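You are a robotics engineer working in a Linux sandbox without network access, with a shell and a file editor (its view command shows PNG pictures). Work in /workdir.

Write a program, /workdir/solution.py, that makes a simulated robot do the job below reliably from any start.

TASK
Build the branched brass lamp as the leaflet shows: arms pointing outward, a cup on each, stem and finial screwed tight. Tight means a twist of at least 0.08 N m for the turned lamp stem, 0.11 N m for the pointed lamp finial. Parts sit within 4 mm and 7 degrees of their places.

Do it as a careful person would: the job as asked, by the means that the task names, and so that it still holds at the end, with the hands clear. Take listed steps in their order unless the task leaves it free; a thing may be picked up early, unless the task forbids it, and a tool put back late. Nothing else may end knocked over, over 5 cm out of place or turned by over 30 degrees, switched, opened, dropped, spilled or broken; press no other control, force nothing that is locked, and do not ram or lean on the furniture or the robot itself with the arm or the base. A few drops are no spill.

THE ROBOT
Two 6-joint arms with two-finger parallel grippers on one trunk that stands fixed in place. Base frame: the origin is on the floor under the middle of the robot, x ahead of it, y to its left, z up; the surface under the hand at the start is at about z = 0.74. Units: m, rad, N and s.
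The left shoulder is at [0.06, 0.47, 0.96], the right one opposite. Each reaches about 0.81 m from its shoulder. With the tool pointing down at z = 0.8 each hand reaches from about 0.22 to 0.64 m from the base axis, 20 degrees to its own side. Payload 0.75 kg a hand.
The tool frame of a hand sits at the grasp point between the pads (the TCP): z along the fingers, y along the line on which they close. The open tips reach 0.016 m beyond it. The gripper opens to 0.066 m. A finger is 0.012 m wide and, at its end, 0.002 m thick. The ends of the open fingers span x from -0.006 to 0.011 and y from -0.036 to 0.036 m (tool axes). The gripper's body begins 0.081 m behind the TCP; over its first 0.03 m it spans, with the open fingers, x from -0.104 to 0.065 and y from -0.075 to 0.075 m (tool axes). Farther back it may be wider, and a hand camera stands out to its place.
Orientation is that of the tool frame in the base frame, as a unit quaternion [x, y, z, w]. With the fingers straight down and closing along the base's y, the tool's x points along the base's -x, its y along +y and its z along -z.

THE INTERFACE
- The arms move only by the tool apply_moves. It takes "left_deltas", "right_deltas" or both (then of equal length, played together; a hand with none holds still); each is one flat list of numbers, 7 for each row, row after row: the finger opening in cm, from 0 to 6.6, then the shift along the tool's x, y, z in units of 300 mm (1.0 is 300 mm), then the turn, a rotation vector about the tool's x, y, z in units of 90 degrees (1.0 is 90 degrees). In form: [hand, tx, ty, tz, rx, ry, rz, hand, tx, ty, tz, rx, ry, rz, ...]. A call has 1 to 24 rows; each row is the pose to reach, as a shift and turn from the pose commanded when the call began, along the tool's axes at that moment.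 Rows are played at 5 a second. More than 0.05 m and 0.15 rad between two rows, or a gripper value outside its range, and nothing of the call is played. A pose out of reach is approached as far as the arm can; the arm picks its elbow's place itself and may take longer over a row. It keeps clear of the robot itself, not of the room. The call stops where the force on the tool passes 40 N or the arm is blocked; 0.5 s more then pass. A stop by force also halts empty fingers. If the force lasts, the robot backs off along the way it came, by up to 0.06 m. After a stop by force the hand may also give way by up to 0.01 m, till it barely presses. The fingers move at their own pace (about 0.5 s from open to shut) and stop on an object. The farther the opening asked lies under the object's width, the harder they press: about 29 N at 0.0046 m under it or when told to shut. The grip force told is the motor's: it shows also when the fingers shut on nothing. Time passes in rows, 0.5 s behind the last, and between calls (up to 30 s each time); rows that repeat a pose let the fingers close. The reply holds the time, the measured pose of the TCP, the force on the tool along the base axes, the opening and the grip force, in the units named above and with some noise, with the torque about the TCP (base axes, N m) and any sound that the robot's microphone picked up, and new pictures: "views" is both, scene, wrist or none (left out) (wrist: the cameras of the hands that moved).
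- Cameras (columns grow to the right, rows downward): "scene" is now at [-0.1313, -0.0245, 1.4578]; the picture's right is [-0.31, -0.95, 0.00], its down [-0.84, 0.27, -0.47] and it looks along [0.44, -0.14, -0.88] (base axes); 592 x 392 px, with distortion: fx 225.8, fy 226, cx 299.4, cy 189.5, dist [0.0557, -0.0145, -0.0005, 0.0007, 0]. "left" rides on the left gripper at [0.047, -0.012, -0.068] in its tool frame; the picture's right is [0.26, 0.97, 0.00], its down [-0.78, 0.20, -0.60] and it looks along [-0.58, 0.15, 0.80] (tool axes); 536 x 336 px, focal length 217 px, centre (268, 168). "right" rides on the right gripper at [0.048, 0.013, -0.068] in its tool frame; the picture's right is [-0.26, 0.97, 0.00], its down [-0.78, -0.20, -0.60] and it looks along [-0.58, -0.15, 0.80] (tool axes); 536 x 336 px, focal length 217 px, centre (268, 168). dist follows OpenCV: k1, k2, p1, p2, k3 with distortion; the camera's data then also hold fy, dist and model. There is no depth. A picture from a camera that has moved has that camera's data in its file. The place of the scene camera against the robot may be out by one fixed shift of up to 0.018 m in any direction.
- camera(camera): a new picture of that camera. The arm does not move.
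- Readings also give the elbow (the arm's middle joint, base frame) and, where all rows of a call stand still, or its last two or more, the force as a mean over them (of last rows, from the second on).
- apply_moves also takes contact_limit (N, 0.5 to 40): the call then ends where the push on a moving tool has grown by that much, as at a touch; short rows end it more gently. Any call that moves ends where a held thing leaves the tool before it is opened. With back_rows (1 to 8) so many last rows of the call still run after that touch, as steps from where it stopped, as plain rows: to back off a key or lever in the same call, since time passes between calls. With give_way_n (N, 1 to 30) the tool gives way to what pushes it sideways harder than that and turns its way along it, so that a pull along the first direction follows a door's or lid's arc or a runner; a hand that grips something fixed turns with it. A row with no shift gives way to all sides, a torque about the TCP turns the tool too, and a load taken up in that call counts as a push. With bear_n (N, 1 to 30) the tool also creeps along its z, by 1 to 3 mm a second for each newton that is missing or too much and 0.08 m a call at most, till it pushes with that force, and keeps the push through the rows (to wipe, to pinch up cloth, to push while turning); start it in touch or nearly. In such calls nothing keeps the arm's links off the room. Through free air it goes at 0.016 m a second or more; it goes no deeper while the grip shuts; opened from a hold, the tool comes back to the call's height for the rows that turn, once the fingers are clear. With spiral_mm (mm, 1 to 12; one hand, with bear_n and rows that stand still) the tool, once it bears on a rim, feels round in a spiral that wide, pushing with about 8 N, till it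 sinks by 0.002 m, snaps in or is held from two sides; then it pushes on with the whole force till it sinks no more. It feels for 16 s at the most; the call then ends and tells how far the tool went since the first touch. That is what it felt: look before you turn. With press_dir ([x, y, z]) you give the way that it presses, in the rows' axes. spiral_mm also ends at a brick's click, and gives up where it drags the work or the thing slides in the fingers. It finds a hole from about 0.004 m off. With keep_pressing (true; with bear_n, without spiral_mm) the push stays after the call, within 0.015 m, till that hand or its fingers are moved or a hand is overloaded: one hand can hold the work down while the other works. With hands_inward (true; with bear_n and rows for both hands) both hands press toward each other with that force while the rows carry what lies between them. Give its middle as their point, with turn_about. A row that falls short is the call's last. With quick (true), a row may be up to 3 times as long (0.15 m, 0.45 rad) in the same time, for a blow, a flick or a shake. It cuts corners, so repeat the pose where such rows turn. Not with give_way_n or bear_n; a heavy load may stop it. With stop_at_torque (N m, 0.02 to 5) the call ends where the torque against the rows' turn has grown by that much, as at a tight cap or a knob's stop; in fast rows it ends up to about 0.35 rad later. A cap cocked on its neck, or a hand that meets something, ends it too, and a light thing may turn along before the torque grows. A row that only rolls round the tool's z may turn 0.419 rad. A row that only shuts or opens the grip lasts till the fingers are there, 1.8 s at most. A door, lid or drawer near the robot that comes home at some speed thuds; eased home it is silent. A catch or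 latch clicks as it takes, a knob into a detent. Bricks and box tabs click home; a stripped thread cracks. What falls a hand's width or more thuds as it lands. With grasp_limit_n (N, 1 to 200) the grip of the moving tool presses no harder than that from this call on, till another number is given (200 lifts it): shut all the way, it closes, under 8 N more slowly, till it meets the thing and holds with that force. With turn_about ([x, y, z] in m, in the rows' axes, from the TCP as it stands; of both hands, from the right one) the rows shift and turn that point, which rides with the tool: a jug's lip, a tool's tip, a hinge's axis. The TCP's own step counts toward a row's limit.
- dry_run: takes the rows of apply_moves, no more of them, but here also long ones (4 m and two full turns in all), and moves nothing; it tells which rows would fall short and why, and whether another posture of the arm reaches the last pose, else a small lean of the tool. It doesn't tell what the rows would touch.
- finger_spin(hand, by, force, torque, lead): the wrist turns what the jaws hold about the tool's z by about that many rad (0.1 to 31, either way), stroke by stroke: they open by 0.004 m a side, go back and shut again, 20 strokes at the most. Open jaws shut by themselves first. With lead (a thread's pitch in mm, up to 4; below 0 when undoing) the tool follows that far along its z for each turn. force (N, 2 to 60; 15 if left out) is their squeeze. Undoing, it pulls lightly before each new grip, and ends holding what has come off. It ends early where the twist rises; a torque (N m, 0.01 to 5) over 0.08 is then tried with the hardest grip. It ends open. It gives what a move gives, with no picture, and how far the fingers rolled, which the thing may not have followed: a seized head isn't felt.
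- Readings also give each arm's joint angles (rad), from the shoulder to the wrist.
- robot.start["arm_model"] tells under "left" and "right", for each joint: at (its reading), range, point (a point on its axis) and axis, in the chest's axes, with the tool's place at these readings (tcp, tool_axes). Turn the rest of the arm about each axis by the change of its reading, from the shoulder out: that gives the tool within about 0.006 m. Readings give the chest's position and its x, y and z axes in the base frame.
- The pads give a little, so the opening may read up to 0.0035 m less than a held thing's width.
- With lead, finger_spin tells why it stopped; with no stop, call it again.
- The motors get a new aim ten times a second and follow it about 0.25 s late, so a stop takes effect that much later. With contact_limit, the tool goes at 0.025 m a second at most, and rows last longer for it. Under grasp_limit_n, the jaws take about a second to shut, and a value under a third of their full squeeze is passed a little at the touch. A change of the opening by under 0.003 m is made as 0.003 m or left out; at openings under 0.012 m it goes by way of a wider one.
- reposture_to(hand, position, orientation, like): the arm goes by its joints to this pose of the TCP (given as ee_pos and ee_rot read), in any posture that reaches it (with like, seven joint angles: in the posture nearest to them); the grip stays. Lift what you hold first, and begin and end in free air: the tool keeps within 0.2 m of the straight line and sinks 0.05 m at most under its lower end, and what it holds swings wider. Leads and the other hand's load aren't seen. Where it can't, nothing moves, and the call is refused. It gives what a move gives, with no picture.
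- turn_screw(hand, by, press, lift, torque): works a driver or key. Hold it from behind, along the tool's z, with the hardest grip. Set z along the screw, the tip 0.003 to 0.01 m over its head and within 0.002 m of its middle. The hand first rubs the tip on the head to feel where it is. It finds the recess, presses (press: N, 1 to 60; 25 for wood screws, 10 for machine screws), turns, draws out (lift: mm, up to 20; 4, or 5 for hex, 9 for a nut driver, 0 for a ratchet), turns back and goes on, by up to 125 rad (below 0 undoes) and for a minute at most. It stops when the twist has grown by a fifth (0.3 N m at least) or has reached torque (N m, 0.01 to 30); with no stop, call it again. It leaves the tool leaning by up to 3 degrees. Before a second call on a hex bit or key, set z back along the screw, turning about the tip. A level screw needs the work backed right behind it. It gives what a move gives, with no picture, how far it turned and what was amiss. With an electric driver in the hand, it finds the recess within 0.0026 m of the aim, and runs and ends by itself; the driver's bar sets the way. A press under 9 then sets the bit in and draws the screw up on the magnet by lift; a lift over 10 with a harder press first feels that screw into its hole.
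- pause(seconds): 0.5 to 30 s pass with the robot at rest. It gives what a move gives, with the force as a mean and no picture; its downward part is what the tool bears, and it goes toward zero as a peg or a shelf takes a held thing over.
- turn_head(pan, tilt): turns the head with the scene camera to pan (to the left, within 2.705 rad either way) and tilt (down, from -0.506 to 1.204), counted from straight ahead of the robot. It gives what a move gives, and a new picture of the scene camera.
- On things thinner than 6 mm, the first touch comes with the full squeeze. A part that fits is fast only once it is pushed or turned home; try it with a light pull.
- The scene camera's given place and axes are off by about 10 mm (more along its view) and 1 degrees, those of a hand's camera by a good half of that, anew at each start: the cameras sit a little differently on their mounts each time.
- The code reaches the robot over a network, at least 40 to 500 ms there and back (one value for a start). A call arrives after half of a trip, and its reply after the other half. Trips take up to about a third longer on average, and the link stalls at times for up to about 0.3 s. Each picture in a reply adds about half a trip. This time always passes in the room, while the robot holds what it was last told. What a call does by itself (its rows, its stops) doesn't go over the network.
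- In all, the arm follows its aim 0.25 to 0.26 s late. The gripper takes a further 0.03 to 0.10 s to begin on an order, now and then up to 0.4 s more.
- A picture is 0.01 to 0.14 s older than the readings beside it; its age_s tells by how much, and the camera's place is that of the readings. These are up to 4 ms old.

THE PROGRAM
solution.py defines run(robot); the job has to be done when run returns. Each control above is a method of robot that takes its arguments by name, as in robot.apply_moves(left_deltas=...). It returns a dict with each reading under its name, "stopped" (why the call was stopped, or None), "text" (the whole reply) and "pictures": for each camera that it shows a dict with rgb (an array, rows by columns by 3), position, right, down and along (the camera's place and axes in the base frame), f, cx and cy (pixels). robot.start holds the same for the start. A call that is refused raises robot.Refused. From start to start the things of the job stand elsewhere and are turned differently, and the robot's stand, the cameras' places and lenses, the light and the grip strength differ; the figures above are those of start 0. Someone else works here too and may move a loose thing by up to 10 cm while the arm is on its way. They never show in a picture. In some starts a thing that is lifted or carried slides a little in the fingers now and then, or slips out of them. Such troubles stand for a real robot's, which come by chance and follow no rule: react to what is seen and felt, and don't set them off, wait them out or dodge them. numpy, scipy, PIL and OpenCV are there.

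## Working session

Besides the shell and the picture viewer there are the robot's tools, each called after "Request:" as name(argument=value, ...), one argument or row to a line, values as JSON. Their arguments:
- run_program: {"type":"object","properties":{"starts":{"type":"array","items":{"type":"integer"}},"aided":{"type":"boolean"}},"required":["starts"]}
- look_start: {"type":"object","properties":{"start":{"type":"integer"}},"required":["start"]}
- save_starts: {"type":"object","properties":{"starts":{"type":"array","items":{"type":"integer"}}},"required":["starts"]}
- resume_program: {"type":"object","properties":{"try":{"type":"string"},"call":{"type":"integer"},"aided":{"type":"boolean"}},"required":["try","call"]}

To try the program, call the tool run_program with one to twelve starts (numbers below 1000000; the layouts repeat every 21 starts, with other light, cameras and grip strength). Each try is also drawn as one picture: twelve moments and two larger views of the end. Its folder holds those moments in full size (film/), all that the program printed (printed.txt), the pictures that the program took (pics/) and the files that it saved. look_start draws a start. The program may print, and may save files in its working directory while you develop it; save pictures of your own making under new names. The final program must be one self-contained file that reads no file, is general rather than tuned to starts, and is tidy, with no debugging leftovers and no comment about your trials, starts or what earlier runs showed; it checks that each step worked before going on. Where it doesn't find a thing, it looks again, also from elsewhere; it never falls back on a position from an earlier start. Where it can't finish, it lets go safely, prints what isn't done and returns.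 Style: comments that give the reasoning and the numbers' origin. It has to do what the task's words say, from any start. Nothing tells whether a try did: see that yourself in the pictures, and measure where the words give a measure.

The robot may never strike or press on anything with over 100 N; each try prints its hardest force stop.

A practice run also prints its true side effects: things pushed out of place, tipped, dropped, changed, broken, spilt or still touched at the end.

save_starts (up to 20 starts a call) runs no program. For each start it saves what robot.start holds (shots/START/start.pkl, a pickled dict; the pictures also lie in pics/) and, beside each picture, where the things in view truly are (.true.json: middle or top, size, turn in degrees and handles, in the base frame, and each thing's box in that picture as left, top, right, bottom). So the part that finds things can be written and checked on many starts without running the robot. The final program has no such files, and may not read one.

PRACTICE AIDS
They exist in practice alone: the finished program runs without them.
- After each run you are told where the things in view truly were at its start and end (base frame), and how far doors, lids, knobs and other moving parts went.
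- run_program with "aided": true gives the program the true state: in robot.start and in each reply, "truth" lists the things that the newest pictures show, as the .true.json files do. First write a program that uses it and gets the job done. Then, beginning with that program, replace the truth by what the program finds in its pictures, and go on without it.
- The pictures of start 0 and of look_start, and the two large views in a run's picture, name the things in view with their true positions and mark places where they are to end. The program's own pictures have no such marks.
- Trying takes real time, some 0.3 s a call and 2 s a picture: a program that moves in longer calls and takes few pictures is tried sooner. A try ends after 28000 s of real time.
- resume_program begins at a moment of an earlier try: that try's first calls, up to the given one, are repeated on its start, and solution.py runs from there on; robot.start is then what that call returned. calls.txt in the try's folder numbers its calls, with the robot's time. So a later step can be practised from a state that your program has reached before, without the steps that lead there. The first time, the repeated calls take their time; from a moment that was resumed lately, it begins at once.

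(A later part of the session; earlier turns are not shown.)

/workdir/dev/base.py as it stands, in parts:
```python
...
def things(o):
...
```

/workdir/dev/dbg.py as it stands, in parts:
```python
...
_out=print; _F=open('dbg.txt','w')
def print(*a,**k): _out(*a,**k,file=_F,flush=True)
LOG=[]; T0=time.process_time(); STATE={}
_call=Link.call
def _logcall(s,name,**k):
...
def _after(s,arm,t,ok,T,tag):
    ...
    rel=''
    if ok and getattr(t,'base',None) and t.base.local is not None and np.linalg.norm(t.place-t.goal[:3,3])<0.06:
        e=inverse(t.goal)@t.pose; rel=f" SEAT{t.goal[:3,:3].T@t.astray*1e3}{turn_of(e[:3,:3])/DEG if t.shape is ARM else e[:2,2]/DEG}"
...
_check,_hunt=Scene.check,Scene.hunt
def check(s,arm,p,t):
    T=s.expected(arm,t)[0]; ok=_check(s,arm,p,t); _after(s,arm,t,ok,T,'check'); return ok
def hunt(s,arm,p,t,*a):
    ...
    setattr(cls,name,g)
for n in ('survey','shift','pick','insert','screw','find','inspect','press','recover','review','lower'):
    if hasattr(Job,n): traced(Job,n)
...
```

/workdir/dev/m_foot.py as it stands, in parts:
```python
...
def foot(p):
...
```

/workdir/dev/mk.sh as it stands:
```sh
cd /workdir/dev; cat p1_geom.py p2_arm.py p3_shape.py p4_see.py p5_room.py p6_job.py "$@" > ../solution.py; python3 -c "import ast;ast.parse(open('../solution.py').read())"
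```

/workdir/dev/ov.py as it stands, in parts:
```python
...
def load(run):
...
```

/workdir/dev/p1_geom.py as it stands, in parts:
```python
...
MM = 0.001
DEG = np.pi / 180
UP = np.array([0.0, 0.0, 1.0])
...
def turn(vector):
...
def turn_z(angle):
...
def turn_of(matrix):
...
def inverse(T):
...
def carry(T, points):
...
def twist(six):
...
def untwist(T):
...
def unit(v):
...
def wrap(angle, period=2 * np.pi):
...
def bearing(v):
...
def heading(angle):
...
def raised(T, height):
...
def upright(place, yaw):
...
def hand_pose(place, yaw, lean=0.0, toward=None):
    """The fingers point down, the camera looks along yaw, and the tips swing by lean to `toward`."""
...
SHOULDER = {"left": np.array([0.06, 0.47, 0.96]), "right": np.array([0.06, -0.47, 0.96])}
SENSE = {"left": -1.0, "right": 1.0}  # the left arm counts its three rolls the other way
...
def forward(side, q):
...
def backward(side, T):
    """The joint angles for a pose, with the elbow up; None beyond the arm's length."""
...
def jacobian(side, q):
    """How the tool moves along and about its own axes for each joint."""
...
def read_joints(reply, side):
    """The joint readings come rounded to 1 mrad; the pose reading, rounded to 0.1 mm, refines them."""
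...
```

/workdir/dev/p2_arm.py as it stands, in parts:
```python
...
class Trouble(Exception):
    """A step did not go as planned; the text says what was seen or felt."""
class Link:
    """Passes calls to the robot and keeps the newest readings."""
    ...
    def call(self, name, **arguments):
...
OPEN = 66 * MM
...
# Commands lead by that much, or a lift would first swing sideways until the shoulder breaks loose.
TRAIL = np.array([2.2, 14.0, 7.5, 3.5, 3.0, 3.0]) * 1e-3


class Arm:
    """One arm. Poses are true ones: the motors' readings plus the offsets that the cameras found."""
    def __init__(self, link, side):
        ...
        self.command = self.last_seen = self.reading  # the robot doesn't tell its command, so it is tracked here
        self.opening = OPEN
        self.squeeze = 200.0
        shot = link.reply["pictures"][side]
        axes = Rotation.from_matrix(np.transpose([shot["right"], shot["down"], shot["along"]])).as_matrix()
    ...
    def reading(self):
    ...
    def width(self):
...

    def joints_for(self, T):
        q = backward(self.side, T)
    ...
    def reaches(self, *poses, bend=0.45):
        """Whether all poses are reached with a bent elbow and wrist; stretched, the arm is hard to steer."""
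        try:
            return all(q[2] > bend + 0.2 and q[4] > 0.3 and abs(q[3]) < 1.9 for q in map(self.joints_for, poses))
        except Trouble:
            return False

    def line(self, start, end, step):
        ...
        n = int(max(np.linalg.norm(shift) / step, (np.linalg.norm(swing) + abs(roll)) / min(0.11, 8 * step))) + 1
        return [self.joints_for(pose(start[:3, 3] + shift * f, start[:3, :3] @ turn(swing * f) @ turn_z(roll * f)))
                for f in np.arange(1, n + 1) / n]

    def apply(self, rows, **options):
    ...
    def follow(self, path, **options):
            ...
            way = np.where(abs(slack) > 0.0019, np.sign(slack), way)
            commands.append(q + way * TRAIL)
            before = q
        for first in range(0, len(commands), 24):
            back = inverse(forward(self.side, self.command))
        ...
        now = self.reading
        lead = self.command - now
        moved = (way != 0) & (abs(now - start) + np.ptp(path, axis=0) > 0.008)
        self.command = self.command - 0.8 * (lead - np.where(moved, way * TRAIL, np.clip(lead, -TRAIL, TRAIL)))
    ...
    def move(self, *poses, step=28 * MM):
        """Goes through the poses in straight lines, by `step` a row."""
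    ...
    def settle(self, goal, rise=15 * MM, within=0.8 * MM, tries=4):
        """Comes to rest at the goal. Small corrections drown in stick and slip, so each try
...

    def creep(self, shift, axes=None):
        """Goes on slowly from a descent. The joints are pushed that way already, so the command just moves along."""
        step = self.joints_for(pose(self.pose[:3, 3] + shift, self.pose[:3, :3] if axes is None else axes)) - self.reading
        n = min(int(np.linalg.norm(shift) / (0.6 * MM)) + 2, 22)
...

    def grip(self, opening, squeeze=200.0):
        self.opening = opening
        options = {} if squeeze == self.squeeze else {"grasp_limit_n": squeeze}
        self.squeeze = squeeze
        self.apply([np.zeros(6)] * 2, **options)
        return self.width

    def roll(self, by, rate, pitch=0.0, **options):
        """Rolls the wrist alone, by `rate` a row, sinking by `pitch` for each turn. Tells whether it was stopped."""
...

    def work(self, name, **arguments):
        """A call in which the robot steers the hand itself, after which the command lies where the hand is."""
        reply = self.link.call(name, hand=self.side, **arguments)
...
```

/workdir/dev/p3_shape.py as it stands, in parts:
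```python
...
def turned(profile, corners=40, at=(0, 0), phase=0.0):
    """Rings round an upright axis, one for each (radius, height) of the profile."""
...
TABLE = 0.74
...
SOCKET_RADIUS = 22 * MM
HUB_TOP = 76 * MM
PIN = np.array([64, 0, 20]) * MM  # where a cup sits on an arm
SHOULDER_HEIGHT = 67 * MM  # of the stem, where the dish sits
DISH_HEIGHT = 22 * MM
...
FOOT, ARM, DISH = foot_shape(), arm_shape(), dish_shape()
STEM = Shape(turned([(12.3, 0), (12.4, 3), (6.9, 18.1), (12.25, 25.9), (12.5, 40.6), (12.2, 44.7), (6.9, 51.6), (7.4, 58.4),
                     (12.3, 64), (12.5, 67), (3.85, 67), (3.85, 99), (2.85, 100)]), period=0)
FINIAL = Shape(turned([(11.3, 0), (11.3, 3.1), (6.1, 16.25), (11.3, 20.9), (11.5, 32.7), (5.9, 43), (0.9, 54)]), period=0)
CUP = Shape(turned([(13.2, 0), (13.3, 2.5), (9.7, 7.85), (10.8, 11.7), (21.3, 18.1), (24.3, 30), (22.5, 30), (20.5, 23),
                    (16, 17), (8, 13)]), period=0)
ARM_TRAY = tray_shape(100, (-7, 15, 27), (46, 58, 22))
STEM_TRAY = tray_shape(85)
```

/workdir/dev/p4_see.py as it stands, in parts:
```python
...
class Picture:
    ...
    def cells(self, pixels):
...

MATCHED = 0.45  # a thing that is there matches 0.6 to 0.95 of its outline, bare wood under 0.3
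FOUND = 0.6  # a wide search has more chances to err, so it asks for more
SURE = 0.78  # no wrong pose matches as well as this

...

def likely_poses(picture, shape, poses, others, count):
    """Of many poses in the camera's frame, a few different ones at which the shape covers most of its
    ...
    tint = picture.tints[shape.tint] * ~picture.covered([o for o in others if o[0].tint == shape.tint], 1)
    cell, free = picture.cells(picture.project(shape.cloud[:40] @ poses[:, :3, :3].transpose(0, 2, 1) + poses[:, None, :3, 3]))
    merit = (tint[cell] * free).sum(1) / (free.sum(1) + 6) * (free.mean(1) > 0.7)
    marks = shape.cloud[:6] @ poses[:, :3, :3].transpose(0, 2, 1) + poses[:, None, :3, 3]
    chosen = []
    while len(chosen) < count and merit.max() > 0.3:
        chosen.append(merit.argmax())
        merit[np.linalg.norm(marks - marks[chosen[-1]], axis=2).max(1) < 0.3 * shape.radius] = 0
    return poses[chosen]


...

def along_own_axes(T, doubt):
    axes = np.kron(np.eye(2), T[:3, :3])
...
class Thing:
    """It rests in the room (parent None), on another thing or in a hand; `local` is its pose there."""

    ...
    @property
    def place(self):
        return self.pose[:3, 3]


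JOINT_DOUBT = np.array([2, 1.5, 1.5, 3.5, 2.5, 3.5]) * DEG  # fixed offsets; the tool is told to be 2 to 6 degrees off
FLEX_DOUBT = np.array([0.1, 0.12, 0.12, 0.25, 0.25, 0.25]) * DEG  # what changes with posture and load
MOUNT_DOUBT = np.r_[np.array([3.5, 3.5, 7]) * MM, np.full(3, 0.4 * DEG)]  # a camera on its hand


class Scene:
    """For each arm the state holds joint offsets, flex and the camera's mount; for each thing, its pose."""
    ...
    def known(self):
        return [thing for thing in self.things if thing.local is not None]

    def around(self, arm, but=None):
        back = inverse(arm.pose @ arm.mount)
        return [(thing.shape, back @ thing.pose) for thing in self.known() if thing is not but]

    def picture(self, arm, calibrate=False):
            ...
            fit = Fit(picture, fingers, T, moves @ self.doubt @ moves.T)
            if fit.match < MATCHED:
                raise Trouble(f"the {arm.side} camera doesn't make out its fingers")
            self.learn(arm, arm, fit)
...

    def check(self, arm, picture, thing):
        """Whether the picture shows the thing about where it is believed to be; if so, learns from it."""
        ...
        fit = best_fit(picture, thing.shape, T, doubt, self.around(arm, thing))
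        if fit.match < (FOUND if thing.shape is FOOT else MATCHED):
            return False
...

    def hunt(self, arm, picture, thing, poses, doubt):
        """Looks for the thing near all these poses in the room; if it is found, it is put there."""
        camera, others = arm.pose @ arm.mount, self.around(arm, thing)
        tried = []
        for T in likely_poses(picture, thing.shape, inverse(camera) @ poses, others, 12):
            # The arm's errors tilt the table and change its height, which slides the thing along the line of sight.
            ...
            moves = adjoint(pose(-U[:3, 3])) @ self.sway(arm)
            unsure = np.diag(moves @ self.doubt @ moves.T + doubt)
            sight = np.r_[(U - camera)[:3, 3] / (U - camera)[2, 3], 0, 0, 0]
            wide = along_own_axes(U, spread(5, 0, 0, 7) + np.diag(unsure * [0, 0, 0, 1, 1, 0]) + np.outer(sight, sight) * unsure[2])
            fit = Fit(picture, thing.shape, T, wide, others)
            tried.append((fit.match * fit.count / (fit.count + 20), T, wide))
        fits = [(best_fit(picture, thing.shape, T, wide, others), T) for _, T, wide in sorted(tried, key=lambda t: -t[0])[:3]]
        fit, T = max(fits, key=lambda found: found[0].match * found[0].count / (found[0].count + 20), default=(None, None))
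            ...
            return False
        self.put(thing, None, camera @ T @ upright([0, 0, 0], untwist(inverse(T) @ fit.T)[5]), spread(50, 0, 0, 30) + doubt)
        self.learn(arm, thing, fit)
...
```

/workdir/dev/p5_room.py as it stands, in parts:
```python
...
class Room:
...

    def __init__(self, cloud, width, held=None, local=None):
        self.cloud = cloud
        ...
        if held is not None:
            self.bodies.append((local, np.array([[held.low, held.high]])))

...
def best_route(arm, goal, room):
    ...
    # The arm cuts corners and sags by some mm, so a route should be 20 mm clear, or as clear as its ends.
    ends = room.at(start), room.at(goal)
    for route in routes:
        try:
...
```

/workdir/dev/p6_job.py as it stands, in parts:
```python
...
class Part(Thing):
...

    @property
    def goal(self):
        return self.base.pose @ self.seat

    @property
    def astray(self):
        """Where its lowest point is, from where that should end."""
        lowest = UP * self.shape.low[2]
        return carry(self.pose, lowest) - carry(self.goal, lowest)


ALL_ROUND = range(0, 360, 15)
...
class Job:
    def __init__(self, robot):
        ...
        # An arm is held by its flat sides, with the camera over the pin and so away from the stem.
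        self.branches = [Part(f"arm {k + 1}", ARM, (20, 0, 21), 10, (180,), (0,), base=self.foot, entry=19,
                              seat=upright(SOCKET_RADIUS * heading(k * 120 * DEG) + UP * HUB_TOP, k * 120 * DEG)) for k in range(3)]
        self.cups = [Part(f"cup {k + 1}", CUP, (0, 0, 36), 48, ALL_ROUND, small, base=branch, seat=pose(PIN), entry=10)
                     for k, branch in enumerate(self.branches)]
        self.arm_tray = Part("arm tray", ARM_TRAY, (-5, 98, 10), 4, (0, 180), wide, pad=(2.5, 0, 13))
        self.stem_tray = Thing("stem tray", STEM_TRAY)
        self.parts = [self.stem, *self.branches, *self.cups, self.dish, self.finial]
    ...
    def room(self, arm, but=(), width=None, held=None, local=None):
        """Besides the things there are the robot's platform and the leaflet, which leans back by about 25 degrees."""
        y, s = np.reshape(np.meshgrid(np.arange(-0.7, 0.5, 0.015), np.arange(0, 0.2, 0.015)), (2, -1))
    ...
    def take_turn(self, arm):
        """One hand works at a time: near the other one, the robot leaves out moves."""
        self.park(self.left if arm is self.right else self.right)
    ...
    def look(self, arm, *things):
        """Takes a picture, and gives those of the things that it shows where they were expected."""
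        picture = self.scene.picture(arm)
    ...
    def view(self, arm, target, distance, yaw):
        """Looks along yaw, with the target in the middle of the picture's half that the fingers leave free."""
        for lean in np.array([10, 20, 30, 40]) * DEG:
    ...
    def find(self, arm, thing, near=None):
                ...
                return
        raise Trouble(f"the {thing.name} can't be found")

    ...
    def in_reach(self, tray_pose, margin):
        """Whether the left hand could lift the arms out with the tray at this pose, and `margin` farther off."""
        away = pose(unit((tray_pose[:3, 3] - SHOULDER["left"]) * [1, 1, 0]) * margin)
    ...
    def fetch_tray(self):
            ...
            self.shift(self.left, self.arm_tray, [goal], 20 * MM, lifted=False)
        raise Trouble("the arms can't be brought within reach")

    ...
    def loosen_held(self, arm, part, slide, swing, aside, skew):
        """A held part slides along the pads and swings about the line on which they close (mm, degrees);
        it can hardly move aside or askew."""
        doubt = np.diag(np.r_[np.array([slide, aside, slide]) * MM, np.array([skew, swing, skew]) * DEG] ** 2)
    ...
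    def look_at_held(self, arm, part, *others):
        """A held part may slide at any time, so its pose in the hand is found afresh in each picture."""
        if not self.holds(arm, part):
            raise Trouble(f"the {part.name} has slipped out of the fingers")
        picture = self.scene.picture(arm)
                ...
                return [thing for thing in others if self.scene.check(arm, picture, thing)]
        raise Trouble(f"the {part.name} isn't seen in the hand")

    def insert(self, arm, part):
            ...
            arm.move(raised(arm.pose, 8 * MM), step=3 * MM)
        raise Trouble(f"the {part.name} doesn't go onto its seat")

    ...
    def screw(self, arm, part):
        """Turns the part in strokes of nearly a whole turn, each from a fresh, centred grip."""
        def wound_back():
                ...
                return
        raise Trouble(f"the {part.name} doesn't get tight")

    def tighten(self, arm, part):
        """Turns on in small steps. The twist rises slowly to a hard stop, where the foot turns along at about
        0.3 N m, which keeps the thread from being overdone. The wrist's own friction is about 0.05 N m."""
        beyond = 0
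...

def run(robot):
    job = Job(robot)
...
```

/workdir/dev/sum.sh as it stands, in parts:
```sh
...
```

```bash
cd /workdir; for s in 4 5; do sh dev/sum.sh runs/029_start$s/dbg.txt "pick arm 1" "pick dish" | awk '/^== .* (pick|lower)/{printf "\n%s %s%s: ",$3,$4,$5; on=($3=="lower"); next} /^==/{on=0} on&&/SEAT/{f=$5; s=$0; sub(/.*SEAT/,"",s); sub(/ \|.*/,"",s); printf "F%s%s ",f,s}' | cut -c1-260; done
```

```text
pick arm1: 
lower arm1: F1[-0.2 0.9 19.5][0. 0. 0.1] F3[-0.2 0.7 18.9][0. 0.1 0.1] F4[-0.4 0.7 19.][0.1 0. 0.1] F0[-0.6 -0.6 15.7][0.2 0.9 0.1] F1[-0.1 -1.5 14.1][-0. 0.9 0.1] 
lower arm1: F1[-0.2 -0.9 10.5][-0. 0.9 0.1] F0[-0.1 -0.8 6.3][-0.1 0.7 -0.] F0[-0.4 -0.9 2.4][-0.4 0.9 -0.] F5[-0.1 -0.7 -0.2][-0.5 0.8 -0.] 
pick arm2: 
lower arm2: F0[0.7 -0.8 17.8][-0.2 -0.3 -0.5] F2[0. -0.3 17.4][-0.2 -0.1 -0.6] F0[-0.3 0. 14.7][-0.2 -0.1 -0.8] 
lower arm2: F2[-0.4 0.2 12.2][-0.3 -0.2 -0.9] F2[-0.2 0.3 8.1][-0.4 -0.2 -0.9] F2[-0.3 0.6 3.9][-0.4 -0.2 -1.] F2[-0.3 0.1 -0.5][-0.5 -0.1 -1.] 
pick arm3: 
lower arm3: F1[-1.3 -0.2 20.5][-0.3 0.8 -0.3] F1[-1.6 -0.8 18.7][-0.5 0.8 -0.4] F0[-0.4 0.7 16.][-0.6 1.1 -0.4] F1[-0.3 0.5 16.2][-0.6 1. -0.4] F0[0.1 0.7 13.6][-0.7 0.9 -0.5] 
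lower arm3: F0[0.2 0.9 9.2][-0.6 0.6 -0.4] F2[-0.3 0.6 6.8][-0.7 0.9 -0.4] F1[-0.1 0.9 2.6][-0.6 0.9 -0.3] F6[-0.1 1. -0.2][-0.5 0.9 -0.2] 
pick cup1: 
lower cup1: F-0[-0.5 1.2 8.7][0.1 0.2] F-0[-0.3 0.2 7.8][0.2 0.3] F1[-0. 0.2 7.6][0.1 0.4] F1[0.1 -0.5 4.7][0.3 0.2] 
lower cup1: F2[0.9 -1.4 3.1][0. -0.1] F3[0.8 -0.6 -1.2][0.1 -0.2] 
pick cup2: 
lower cup2: F2[-1.2 -0.6 9.5][-2.7 0.5] F1[-0.1 -0.7 7.8][-2.6 0.3] F2[-0.1 -0.5 6.5][-2.5 0.2] F2[-0.7 -0.2 4.3][-2.2 0.1] 
lower cup2: F3[0.5 -0.4 0.7][-3.2 0.7] F8[0.8 0.4 -0.1][-3.1 0.4] 
pick cup3: 
lower cup3: F1[0.2 0.4 6.3][-0.4 -0.5] 
lower cup3: F1[0.3 0.6 1.8][-0.5 -0.6] F7[0.7 0.7 -2.3][-0.3 -0.5] 

pick arm1: 
lower arm1: F1[0.3 -0. 18.4][-0.1 0. 0.] F2[0.1 0.1 17.6][-0. 0.1 0.1] F0[-0.2 0.6 15.2][-0.1 0.1 0.] 
lower arm1: F1[-0.1 0.3 12.2][-0.4 0.2 -0.] F1[-0.4 1. 7.2][-0.1 0.3 -0.1] F-0[-0.4 0.9 1.4][0.1 0.5 -0.2] F3[-0.6 0.7 0.4][0. 0.6 -0.4] 
pick arm2: 
lower arm2: F1[1.2 0.3 19.3][-0.5 0. -0.5] F1[0.4 -0.2 17.6][-0.5 0.2 -0.6] F2[0.3 0.2 17.2][-0.5 0.2 -0.7] F0[0.4 0.4 13.6][-0.5 -0.1 -0.8] 
lower arm2: F2[-0.4 0.5 11.6][-0.5 0.1 -0.9] F2[0.2 0.4 6.][-0.5 -0.4 -0.9] F1[0.5 0.3 3.3][-0.6 -0.6 -1.] F4[0.7 0.4 -0.9][-0.7 -0.8 -1.1] 
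pick arm3: 
lower arm3: F0[-0.4 -0.7 20.1][-0.1 0.2 -0.1] F0[-0.7 -0.2 17.7][-0.2 0.3 -0.2] F0[-0.4 -0.2 17.5][-0.3 0.3 -0.2] F-0[-0.1 0.4 15.2][-0.3 0.2 -0.2] 
lower arm3: F2[0.1 0.7 13.8][-0.3 0.2 -0.2] F2[-0.1 0.9 9.8][-0.5 0.7 -0.] F0[-0.1 0.8 4.1][-0.5 0.8 0.1] F1[0.4 0.8 0.9][-0.5 -0.1 0.2] F9[0.3 0.8 -0.8][-0.4 0.7 0.3] 
pick cup1: 
lower cup1: F1[-0.3 0.2 11.8][-0.3 0.1] F1[-0. 0.1 11.3][-0.4 -0.1] F2[0.4 -0.2 11.1][-0.7 0.1] F3[0.8 -1.1 10.9][-1.3 1.] F1[0.1 -0.6 14.7][-0.2 -0.2] 
lower cup1: F0[-0.9 1.2 12.3][1.1 -1.] F-0[-1.4 1. 9.9][1.9 -0.9] F0[-1.6 1.2 8.6][2.1 -0.9] F1[-1.3 1.3 4.5][2.3 -1.1] 
lower cup1: F0[-1. -1.2 0.7][3.5 -2.7] F3[-0.7 -1.2 -0.7][2.9 -4.7] 
pick cup2: 
lower cup2: F1[-0.3 -0.7 12.3][-1. 0.5] F2[-0.2 -0.6 10.7][-1.3 0.7] F2[-0.1 -0.6 7.8][-1.3 0.6] F1[-0.5 -0.3 7.7][-1.3 0.5] F3[-0.2 -0.3 6.8][-1.2 0.5] F2[-0.3 0. 5.9][-1.1 0.4] 
lower cup2: F2[-1.6 0.6 0.6][0.3 -0.1] F3[-0.7 0.4 -2.3][2. -0.8] 
pick cup3: 
lower cup3: F1[0.3 0.6 8.5][0. 0.] F1[-0. -0.4 3.8][-0.5 0.6] 
lower cup3: F2[0.8 1.1 2.7][-1.3 -0.1] F2[0.6 0.7 -0.2][-1.5 0.] 
```

```bash
cd /workdir/dev; cat > t2.py <<'EOF'
from ov import *
np.set_printoptions(precision=3,suppress=True,linewidth=170)
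for run,side in (('29:5','right'),('29:5','left'),('29:3','right')):
    D=load(run); T=forward(side,read_joints(D['start'],side)); X=[];Y=[]
    for n,k,o in D['log'][:200]:
        if side+'_deltas' not in k: continue
        d=np.reshape(k[side+'_deltas'],(-1,7))[-1]
        q=read_joints(o,side)
        T=forward(side,q) if o['stopped'] else T@twist(np.r_[d[1:4]*.3,d[4:]*np.pi/2])
        qc=backward(side,T)
        if qc is None: continue
        U=forward(side,q); J=np.kron(np.eye(2),U[:3,:3])@jacobian(side,q)
        X.append(wrap(qc-q)); Y.append(-J.T@np.r_[o[side+'_ft_force'],o[side+'_wrist_torque']])
    X=np.array(X);Y=np.array(Y)
    for j in range(6):
        dx,dy=np.diff(X[:,j]),np.diff(Y[:,j]); k=dx@dy/(dx@dx); print(run,side,j,'K',round(k,1),'res',round(np.std(dy-k*dx),3),'mean lead',X[:,j].mean().round(4),'range',X[:,j].min().round(3),X[:,j].max().round(3), 'offset sd',np.std(X[:,j]-Y[:,j]/k).round(4))
EOF
python3 t2.py
```

```text
29:5 right 0 K 12.7 res 0.368 mean lead 0.0003 range -0.01 0.021 offset sd 0.0225
29:5 right 1 K 84.3 res 1.114 mean lead -0.0088 range -0.051 0.008 offset sd 0.0155
29:5 right 2 K 89.7 res 1.39 mean lead 0.0042 range -0.02 0.017 offset sd 0.0144
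29:5 right 3 K 6.3 res 0.162 mean lead 0.0119 range -0.019 0.026 offset sd 0.0205
29:5 right 4 K 39.8 res 0.857 mean lead -0.0047 range -0.02 0.012 offset sd 0.018
29:5 right 5 K 5.3 res 0.051 mean lead 0.0012 range -0.013 0.079 offset sd 0.0106
29:5 left 0 K -18.2 res 0.441 mean lead -0.0013 range -0.015 0.019 offset sd 0.0239
29:5 left 1 K 42.9 res 0.884 mean lead -0.0065 range -0.045 0.015 offset sd 0.0211
29:5 left 2 K 39.5 res 1.446 mean lead 0.0134 range -0.026 0.038 offset sd 0.033
29:5 left 3 K -1.1 res 0.14 mean lead 0.0027 range -0.021 0.014 offset sd 0.1029
29:5 left 4 K 58.9 res 0.947 mean lead -0.0055 range -0.02 0.014 offset sd 0.0164
29:5 left 5 K 0.3 res 0.032 mean lead 0.0023 range -0.008 0.016 offset sd 0.086
29:3 right 0 K 51.1 res 0.451 mean lead -0.0005 range -0.004 0.007 offset sd 0.0064
29:3 right 1 K 82.5 res 1.486 mean lead -0.01 range -0.076 0.01 offset sd 0.0184
29:3 right 2 K 109.1 res 1.457 mean lead 0.0021 range -0.025 0.017 offset sd 0.0123
29:3 right 3 K 4.7 res 0.151 mean lead -0.0005 range -0.011 0.009 offset sd 0.0235
29:3 right 4 K 44.1 res 1.209 mean lead -0.0031 range -0.015 0.032 offset sd 0.027
29:3 right 5 K 0.3 res 0.038 mean lead 0.0017 range -0.007 0.019 offset sd 0.1095
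```

```bash
cd /workdir/dev; mkdir -p old4; cp p*.py dbg.py old4/; python3 - <<'EOF'
import re
def sub(f,a,b,n=1):
    s=open(f).read(); assert s.count(a)>=1,(f,a); open(f,'w').write(s.replace(a,b) if n==0 else s.replace(a,b,n))
f='p2_arm.py'
sub(f,'''TRAIL = np.array([2.2, 14.0, 7.5, 3.5, 3.0, 3.0]) * 1e-3
''','''TRAIL = np.array([2.2, 14.0, 7.5, 3.5, 3.0, 3.0]) * 1e-3
STIFFNESS = np.array([110, 110, 110, 40, 40, 40])  # N m per rad, from the force readings under load
''')
sub(f,'''        self.opening = OPEN
        self.squeeze = 200.0
''','''        self.opening = OPEN
        self.load = 0.0  # the weight that the hand is to bear
''')
sub(f,'''    def joints_for(self, T):''','''    @property
    def push(self):
        """The upward force on the tool, with the joints' friction in it."""
        return self.link.reply[self.side + "_ft_force"][2]

    def sag(self, q):
        if not self.load:
            return np.zeros(6)
        return jacobian(self.side, q)[:3].T @ forward(self.side, q)[2, :3] * self.load / STIFFNESS

    def joints_for(self, T):''')
sub(f,"abs(q[3]) < 1.9","abs(q[3]) < 2.3")
sub(f,'''        return [self.joints_for(pose(start[:3, 3] + shift * f, start[:3, :3] @ turn(swing * f) @ turn_z(roll * f)))
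                for f in np.arange(1, n + 1) / n]
''','''        path = [self.joints_for(pose(start[:3, 3] + shift * f, start[:3, :3] @ turn(swing * f) @ turn_z(roll * f)))
                for f in np.arange(1, n + 1) / n]
        if min(q[4] for q in path) < 0.15 or abs(np.diff(path, axis=0)).max(initial=0) > 1:
            raise Trouble(f"the {self.side} wrist would have to flip")
        return path
''')
sub(f,'''            commands.append(q + way * TRAIL)
            before = q
''','''            last, command = commands[-1] if commands else self.command, q + way * TRAIL + self.sag(q)
            # Rows stay under the robot's limits of 0.05 m and 0.15 rad.
            step = untwist(inverse(forward(self.side, last)) @ forward(self.side, command))
            n = int(max(np.linalg.norm(step[:3]) / 0.045, np.linalg.norm(step[3:]) / 0.14, abs(command - last).max() / 0.2)) + 1
            commands += list(np.linspace(last, command, n + 1)[1:])
            before = q
''')
sub(f,"lead = self.command - now\n","lead = self.command - now - self.sag(now)\n")
sub(f,'''    def creep(self, shift, axes=None):''','''    def creep(self, shift):''')
sub(f,"pose(self.pose[:3, 3] + shift, self.pose[:3, :3] if axes is None else axes)","pose(shift) @ self.pose")
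sub(f,'''    def grip(self, opening, squeeze=200.0):
        self.opening = opening
        options = {} if squeeze == self.squeeze else {"grasp_limit_n": squeeze}
        self.squeeze = squeeze
        self.apply([np.zeros(6)] * 2, **options)
        return self.width
''','''    def grip(self, opening):
        self.opening = opening
        self.apply([np.zeros(6)] * 2)
''')
s=open(f).read(); open(f,'w').write(s[:s.index('\n    def work(')])

f='p4_see.py'
sub(f,'''MATCHED = 0.45  # a thing that is there matches 0.6 to 0.95 of its outline, bare wood under 0.3
FOUND = 0.6  # a wide search has more chances to err, so it asks for more
''','''# Brass matches 0.65 to 1 of its outline, a tray with its faint edges 0.45 to 0.85, and bare table under 0.3.
MATCHED = {"brass": 0.6, "wood": 0.43, "dark": 0.45}
FOUND = 0.6  # a wide search has more chances to err, so it asks this much even of a tray
''')
sub(f,'''    marks = shape.cloud[:6] @ poses[:, :3, :3].transpose(0, 2, 1) + poses[:, None, :3, 3]
    chosen = []
    while len(chosen) < count and merit.max() > 0.3:
        chosen.append(merit.argmax())
        merit[np.linalg.norm(marks - marks[chosen[-1]], axis=2).max(1) < 0.3 * shape.radius] = 0
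    return poses[chosen]
''','''    return distinct(shape, poses, merit - 0.3, count)


class View:
    """A picture with its camera's pose and the known things in it. `evidence` is 1 on brass that none
    of these accounts for and -1 where there is no brass; it is about 0 where a part could be hidden."""

    def __init__(self, picture, camera, others):
        self.picture, self.back, self.others = picture, inverse(camera), others
        brass = cv2.morphologyEx(picture.tints["brass"], cv2.MORPH_CLOSE, np.ones((5, 5)))  # fills in the glare
        self.evidence = cv2.GaussianBlur(2 * brass - 1, (0, 0), 1)
        explained = picture.covered([o for o in others if o[0].tint == "brass"], 2)
        self.evidence[explained] = np.minimum(self.evidence[explained], 0.1)

    def support(self, points):
        cell, free = self.picture.cells(self.picture.project(carry(self.back, points)))
        return self.evidence[cell] * free

    def fit(self, shape, T):
        return Fit(self.picture, shape, self.back @ T, along_own_axes(T, spread(2, 2, 4, 4)), self.others)


def strewn_poses(views, shape, middle, count):
    """Poses in the room, within 0.2 m of the middle and turned any way, at which the shape lies on stray brass
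    in all views: random ones round the likeliest spots, of which the best climb to their nearest peaks."""
    def support(points):
        return np.mean([view.support(points) for view in views], 0)

    def merits(poses):
        points = placed(shape.cloud[:48], poses)
        return support(points).mean(-1) - np.maximum(TABLE - 2 * MM - points[..., 2].min(-1), 0) / (20 * MM)

    chance = np.random.default_rng(0)
    spots = np.c_[middle[:2] + chance.uniform(-0.2, 0.2, (300000, 2)), TABLE + 0.22 * chance.random(300000) ** 2]
    spots = spots[np.argsort(-support(spots))[:400]]
    poses = np.tile(np.eye(4), (15000, 1, 1))
    poses[:, :3, :3] = Rotation.from_quat(chance.normal(size=(len(poses), 4))).as_matrix()
    poses[:, :3, 3] = chance.choice(spots, len(poses)) - placed(chance.choice(shape.cloud, (len(poses), 1)), poses)[:, 0]
    poses = poses[np.argsort(-merits(poses))[:120]]
    for scale in 0.82 ** np.arange(14):
        steps = np.tile(np.eye(4), (30, len(poses), 1, 1))
        moves = chance.normal(size=(29, len(poses), 6)) * scale
        steps[1:, :, :3, :3] = turn(moves[..., 3:].reshape(-1, 3) * 18 * DEG).reshape(29, -1, 3, 3)
        steps[1:, :, :3, 3] = moves[..., :3] * 4 * MM
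        tried = poses @ pose(shape.middle) @ steps @ pose(-shape.middle)
        poses = tried[merits(tried).argmax(0), np.arange(len(poses))]
    return distinct(shape, poses, merits(poses) - 0.15, count)
''')
sub(f,'''def likely_poses(''','''def placed(points, poses):
    return points @ np.swapaxes(poses[..., :3, :3], -1, -2) + poses[..., None, :3, 3]


def distinct(shape, poses, merit, count):
    """The best few poses with a merit above 0 that differ from each other."""
    marks, chosen = placed(shape.cloud[:12] * ([1, 1, 1] if shape.period else UP), poses), []
    while len(chosen) < count and merit.max() > 0:
        chosen.append(merit.argmax())
        merit[np.linalg.norm(marks - marks[chosen[-1]], axis=2).max(1) < 0.3 * shape.radius] = 0
    return poses[chosen]


def likely_poses(''')
sub(f,"picture.project(shape.cloud[:40] @ poses[:, :3, :3].transpose(0, 2, 1) + poses[:, None, :3, 3])","picture.project(placed(shape.cloud[:40], poses))")
sub(f,'''    def place(self):
        return self.pose[:3, 3]
''','''    def place(self):
        return self.pose[:3, 3]

    def rides_on(self, other):
        return self.parent is other or isinstance(self.parent, Thing) and self.parent.rides_on(other)

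    @property
    def known(self):
        return self.local is not None and (not isinstance(self.parent, Thing) or self.parent.known)
''')
sub(f,'''    """It rests in the room (parent None), on another thing or in a hand; `local` is its pose there."""''','''    """It rests in the room (parent None), on another thing or in a hand; `local` is its pose there, if known."""''')
sub(f,"[thing for thing in self.things if thing.local is not None]","[thing for thing in self.things if thing.known]")
sub(f,'''    def around(self, arm, but=None):
        back = inverse(arm.pose @ arm.mount)
        return [(thing.shape, back @ thing.pose) for thing in self.known() if thing is not but]
''','''    def around(self, arm, but=None, at=None):
        """The other things in this arm's camera; were that one `at` another pose, its load would be there too."""
        back = inverse(arm.pose @ arm.mount)
        return [(thing.shape, (at @ inverse(but.pose) if at is not None and thing.rides_on(but) else back) @ thing.pose)
                for thing in self.known() if thing is not but]

    def unsettle(self):
        """After trouble, a tenth of the first doubt about the arms comes back, so that a wrong fit can wear off."""
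        for arm in self.arms:
            self.doubt[arm.slots.ravel(), arm.slots.ravel()] += (0.1 * np.r_[JOINT_DOUBT, FLEX_DOUBT, MOUNT_DOUBT]) ** 2
''')
sub(f,"if fit.match < MATCHED:\n                raise","if fit.match < MATCHED[\"dark\"]:\n                raise")
sub(f,"def check(self, arm, picture, thing):","def check(self, arm, picture, thing, least=0):")
sub(f,"fit.match < (FOUND if thing.shape is FOOT else MATCHED)","fit.match < max(least, MATCHED[thing.shape.tint])")
sub(f,'''        camera, others = arm.pose @ arm.mount, self.around(arm, thing)
        tried = []
        for T in likely_poses(picture, thing.shape, inverse(camera) @ poses, others, 12):''','''        camera, tried = arm.pose @ arm.mount, []
        apart = [(other.shape, inverse(camera) @ other.pose) for other in self.known() if other is not thing and not other.rides_on(thing)]
        for T in likely_poses(picture, thing.shape, inverse(camera) @ poses, apart, 12):''')
sub(f,"fit = Fit(picture, thing.shape, T, wide, others)","fit = Fit(picture, thing.shape, T, wide, self.around(arm, thing, T))")
sub(f,"fits = [(best_fit(picture, thing.shape, T, wide, others), T) for _, T, wide in sorted(tried, key=lambda t: -t[0])[:3]]","fits = [(best_fit(picture, thing.shape, T, wide, self.around(arm, thing, T)), T)\n                for _, T, wide in sorted(tried, key=lambda t: -t[0])[:3]]")
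sub(f,'''    def hunt(self, arm, picture, thing, poses, doubt):
        """Looks for the thing near all these poses in the room; if it is found, it is put there."""
''','''    def hunt(self, arm, picture, thing, poses):
        """Looks for a thing that stands on the table near all these poses; if it is found, it is put there."""
''')
sub(f,"moves @ self.doubt @ moves.T + doubt)\n            sight","moves @ self.doubt @ moves.T + standing(0, 0))\n            sight")
sub(f,"spread(50, 0, 0, 30) + doubt","standing(50, 30)")
sub(f,'''def along_own_axes(''','''def standing(level, yaw):
    """The same for a thing that stands flat on the table."""
    return spread(level, 0.3, 0.2, yaw)


def along_own_axes(''')
f='p5_room.py'
sub(f,'''    ends = room.at(start), room.at(goal)
    for route in routes:''','''    ends = room.at(start), room.at(goal)
    for route in routes * (ends[1] > -3 * MM):''')
sub(f,"routes * (ends[1] > -3 * MM)","routes if ends[1] > -3 * MM else ()")
sub(f,'''        except Trouble:
            continue
        away''','''        except Trouble:
            continue
        away''')
sub('p4_see.py','XXXX','XXXX') if 0 else None
EOF
cat > p6_part.py <<'EOF'


# ----------------------------------------------------------------------------
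# The parts, and the ways to hold them
# ----------------------------------------------------------------------------

class Grip:
    """`hand` is the hand's pose on the part, which is `width` wide at `anchor`, the point between the pads.
    The fingers come on with `opening`. A grip that `seats` is fit for the last millimetre; others only move the part."""

    def __init__(self, hand, anchor, width, opening, seats, flat):
        self.hand, self.anchor, self.width, self.opening, self.seats, self.flat = hand, anchor, width, opening, seats, flat


def grips(anchor, width, pad, leans, spins=(0,), rolls=(0,), seats=True, flat=False, openings=None):
    """Grips that bring the anchor to `pad` in the tool frame (mm). The hand looks along each of `spins` and leans by
    each of `leans` about the line on which it closes, in a frame that is turned by each of `rolls` about x (degrees).
    Wide open fingers hide less from the camera; narrow ones fit in between things."""
    anchor, pad = np.array(anchor) * MM, np.array(pad) * MM
    return [Grip(pose(anchor, turn([roll * DEG, 0, 0])) @ hand_pose([0, 0, 0], spin * DEG, lean * DEG) @ pose(-pad),
                 anchor, width * MM, opening * MM, seats, flat)
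            for opening in openings or (66, width + 12) for lean in leans for spin in spins for roll in rolls]


def both_ways(*angles):
    return list(dict.fromkeys(sign * angle for angle in angles for sign in (1, -1)))


ALL_ROUND = range(0, 360, 15)
SLIGHT, STEEP = both_ways(0, 6, 12, 20, 30), both_ways(45, 60, 75, 90, 105)

# The fingertips reach 6 mm past the pad's point and are 10 wide; their lowest corner has to stay 2 mm over the hub.
FOOT_GRIPS = [grip for lean in both_ways(0, 8, 15, 22, 30, 40) for grip in grips(
    (0, 0, 78 + 6 * np.cos(lean * DEG) + 5 * np.sin(abs(lean) * DEG)), 7.7, (2.5, 0, 10), [lean], ALL_ROUND, openings=[66])]
LAMP_GRIPS = grips((0, 0, 111), 25, (0, 0, 5), both_ways(0, 12, 25, 40, 60, 75), ALL_ROUND, openings=[50])
STEM_GRIPS = grips((0, 0, 35), 25, (0, 0, 5), SLIGHT) + grips((0, 0, 35), 25, (2.5, 0, 10), STEEP, seats=False)
FINIAL_GRIPS = grips((0, 0, 27), 23, (0, 0, 9), SLIGHT) + grips((0, 0, 27), 23, (2.5, 0, 11), STEEP, seats=False)
DISH_GRIPS = grips((0, 0, 16), 21.5, (0, 0, 9), SLIGHT)
CUP_GRIPS = grips((0, 0, 29), 48, (2, 0, 7), SLIGHT) + grips((0, 0, 27), 48, (2, 0, 9), STEEP + both_ways(120, 135), seats=False)
ARM_GRIPS = (
    # By its flat sides, with the camera over the pin and so away from the stem.
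    grips((20, 0, 13), 10, (0, 0, 8), both_ways(0, 15, 30, 45), [180], flat=True)
    # One that lies on its side is taken across its disc. The hand leans one way to take it and the other way
    # to seat it, which sets it upright; at the seat the camera is then on top, and sees the socket.
    + grips((64, 0, 18.5), 26, (2.5, 0, 10), (-20, -35, -43, -50, -57, -65), (90, -90))
    + grips((64, 0, 18.5), 26, (2.5, 0, 10), STEEP, (90, -90), seats=False, openings=[38])
    + grips((15, 0, 14), 10, (2.5, 0, 13), both_ways(0, 20, 35), (0, 180), (90, -90), seats=False, openings=[24]))


def tray_grips(side):
    """By the wall that faces the shoulder, where no part stands near."""
    return grips((-5, side, 10), 4, (2.5, 0, 13), both_ways(0, 8, 15, 22, 30, 40), (0, 180), openings=[20])


class Part(Thing):
    """It belongs on `base` at `seat`, and first meets its peg or socket `entry` mm above that; from `caught` on
    it can't miss any more. `rests` are turns (rotation vectors, degrees) in which it may be laid on the table."""

    def __init__(self, name, shape, grips, base=None, seat=None, entry=0, caught=0, rests=(), tight=None):
        super().__init__(name, shape)
        self.grips, self.base, self.seat, self.tight = grips, base, seat, tight
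        self.entry, self.caught, self.rests = entry * MM, caught * MM, [turn(np.array(rest) * DEG) for rest in rests]
        self.round = shape in (STEM, FINIAL, CUP, DISH)
        self.target = seat  # the seat that it is on its way to
        self.grip = self.last = self.slot = None  # how it is held, where it was last known, its place in the kit
        self.misses = 0  # how often it didn't go on in the present grip

    @property
    def goal(self):
        return self.base.pose @ self.target

    @property
    def astray(self):
        """Where its lowest point is, from where that should end."""
        lowest = UP * self.shape.low[2]
        return carry(self.pose, lowest) - carry(self.goal, lowest)

    @property
    def askew(self):
        off = inverse(self.goal) @ self.pose
        return np.arccos(np.clip(off[2, 2], -1, 1)) if self.round else np.linalg.norm(turn_of(off[:3, :3]))

    def seated(self, height=3 * MM):
        """A millimetre and 1.5 degrees inside what the task allows, which is about what the pictures may be off."""
        return self.parent is self.base and np.hypot(*self.astray[:2]) < 3 * MM and self.astray[2] < height and self.askew < 5.5 * DEG

    def turns(self, T):
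        """A round part is the same at any turn about its axis; if it lies, the first has its y level."""
        level = np.arctan2(T[2, 1], T[2, 0])
        return [T @ upright([0, 0, 0], level + a * DEG) for a in ALL_ROUND] if self.round else [T]


def cheapest(options):
    return min(filter(None, options), key=lambda option: option[0], default=None)


def best_pose(arm, hand, poses, room, rise):
    """Of a part's poses, the best for a hand that sits on it at `hand` and comes from `rise` above: (cost, pose) or None.
    Costs are in degrees of lean; a rolled wrist adds a little, and a gap of under 10 mm much."""
    options, best = [], None
    for T in poses:
        H = T @ hand
        lean = np.arccos(np.clip(-H[2, 2], -1, 1)) / DEG
        if lean < 80 and abs(H[2, 1]) < 0.55 and arm.reaches(H, raised(H, rise), bend=0.42):
            q = arm.joints_for(H)
            options.append((lean / 2 + (lean / 20) ** 2 + 20 * abs(H[2, 1]) + 2 * abs(q[5]) + 4 * max(0, abs(q[3]) - 1), T))
    for cost, T in sorted(options, key=lambda option: option[0]):
        if best and cost > best[0]:
            break
        gap = min(room.at(raised(T @ hand, height)) for height in (0, 12 * MM))
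        if gap > 0.5 * MM:
            best = cheapest([best, (cost + 0.3 * max(0, 10 - gap / MM) ** 2, T)])
    return best
EOF
cat > p7_job.py <<'EOF'


# ----------------------------------------------------------------------------
# The job
# ----------------------------------------------------------------------------

# Upright hands reach 0.58 m from their shoulders, so only near the robot's middle can both work on the lamp.
# With a socket toward the left shoulder, no arm hangs over the robot's platform or needs a roll that the wrist lacks.
SITE = upright([0.282, 0.012, TABLE], 130 * DEG)
PLATFORM_EDGE, PLATFORM_TOP = 0.19, 0.83
PARK = {"left": hand_pose([0.32, 0.38, 1.02], -20 * DEG), "right": hand_pose([0.32, -0.38, 1.02], 20 * DEG)}
PAYLOAD = 7.0  # N, just under a hand's 0.75 kg
THREAD_PITCH = 1.25 * MM
LIFT = 28 * MM  # clears the longest peg of the trays


def yaw_of(T):
    return bearing(T[:3, 0])


def off(T, goal):
    """How far a thing on the table stands from its goal, and by how much it is turned."""
    return np.hypot(*(T - goal)[:2, 3]), abs(wrap(yaw_of(T) - yaw_of(goal)))


class Job:
    def __init__(self, robot):
        self.link = Link(robot)
        self.left, self.right = self.arms = Arm(self.link, "left"), Arm(self.link, "right")
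        standing_or_lying = (0, 0, 0), (0, 90, 0)
        self.foot = Part("foot", FOOT, FOOT_GRIPS)
        self.stem = Part("stem", STEM, STEM_GRIPS, self.foot, pose(UP * HUB_TOP), 11, 7.5, standing_or_lying, tight=0.08)
        self.dish = Part("dish", DISH, DISH_GRIPS, self.stem, pose(UP * SHOULDER_HEIGHT), 33, 29.5, [(0, 0, 0)])
        # The finial's thread begins 8 mm over its seat, so it can sink no farther than that.
        self.finial = Part("finial", FINIAL, FINIAL_GRIPS, self.stem, pose(UP * (SHOULDER_HEIGHT + DISH_HEIGHT)),
                           11, 9.8, standing_or_lying, tight=0.11)
        # The socket that a leaning hand reaches best is filled last, so that it is free for setting a fallen arm upright.
        self.branches = [Part(f"arm {k + 1}", ARM, ARM_GRIPS, self.foot, upright(SOCKET_RADIUS * heading(a) + UP * HUB_TOP, a),
                              19, 15.5, [(90, 0, 0), (-90, 0, 0)]) for k, a in enumerate(np.array([120, 0, 240]) * DEG)]
        self.cups = [Part(f"cup {k + 1}", CUP, CUP_GRIPS, branch, pose(PIN), 10, 6.5, [(0, 0, 0), (0, 70, 0)])
                     for k, branch in enumerate(self.branches)]
        self.parts = [self.stem, *self.branches, *self.cups, self.dish, self.finial]  # in the leaflet's order
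        self.arm_tray, self.stem_tray = Part("arm tray", ARM_TRAY, tray_grips(98)), Part("stem tray", STEM_TRAY, tray_grips(-83))
        self.trays = {self.stem_tray: self.right, self.arm_tray: self.left}  # each lies on the side of this hand
        for part, tray, place, yaw in (  # where the kit's trays hold their parts (mm)
                *[(part, self.arm_tray, (4, y, 27), 0) for part, y in zip(self.branches, (55, 0, -55))],
                *[(part, self.arm_tray, (-60, y, 5), 0) for part, y in zip(self.cups, (62, 0, -62))],
                (self.stem, self.stem_tray, (58, 40, 5), 0), (self.finial, self.stem_tray, (58, -40, 5), 0),
                (self.dish, self.stem_tray, (-42, 0, 5), np.pi)):
            part.slot = tray, upright(np.array(place) * MM, yaw)
        self.scene = Scene(self.arms, [*self.trays, self.foot, *self.parts])
        self.leaflet, self.homes, self.done = 0.6, {}, []

    # -- getting about --------------------------------------------------------

    def held_by(self, arm):
        return next((thing for thing in self.scene.things if thing.parent is arm), None)

    def cloud(self, *but):
        """Besides the things there are the robot's platform and the leaflet, which leans back by about 25 degrees."""
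        y, s = np.reshape(np.meshgrid(np.arange(-0.7, 0.5, 0.015), np.arange(0, 0.2, 0.015)), (2, -1))
        return np.concatenate([np.c_[PLATFORM_EDGE - s, y, PLATFORM_TOP + 0 * s], np.c_[PLATFORM_EDGE + 0 * s, y, PLATFORM_TOP - s],
                               np.c_[self.leaflet + 0.55 * s, y, TABLE + 1.4 * s],
                               *[carry(thing.pose, thing.shape.cloud) for thing in self.scene.known() if thing not in but]])

    def room(self, arm):
        held = self.held_by(arm)
        return Room(self.cloud(held), arm.width, held)

    def travel(self, arm, goal):
        arm.move(*best_route(arm, goal, self.room(arm)))

    def rise(self, arm, height):
        arm.move(drawn_in(arm, raised(arm.pose, height)), step=12 * MM)

    def park(self, arm):
        if np.linalg.norm(arm.pose[:3, 3] - PARK[arm.side][:3, 3]) > 0.03:
            self.travel(arm, PARK[arm.side])

    def take_turn(self, arm):
        """One hand works at a time: near the other one, the robot leaves out moves."""
        self.park(self.left if arm is self.right else self.right)

    def nearest_arm(self, place):
        return min(self.arms, key=lambda arm: np.linalg.norm(SHOULDER[arm.side] - place))

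    # -- looking --------------------------------------------------------------

    def lamp(self):
        """The parts that stand fast enough to serve as landmarks."""
        return [self.foot] + [part for part in self.done if part.shape in (STEM, ARM)]

    def look(self, arm, *things):
        """Takes a picture, and gives those of the things that it shows where they were expected."""
        picture = self.scene.picture(arm)
        return [thing for thing in things if self.scene.check(arm, picture, thing)]

    def sees(self, arm, thing):
        """Whether a new picture shows the thing, at most a little moved. What it rests on is looked at first."""
        picture = self.scene.picture(arm)
        for other in self.lamp() if thing.rides_on(self.foot) else filter(None, [thing.parent]):
            if other is not thing:
                self.scene.check(arm, picture, other)
        for doubt, least in ((0, 0.7), (3, 0)):
            self.scene.loosen(thing, spread(doubt, doubt / 2, doubt, doubt) if thing in self.parts else standing(doubt, doubt))
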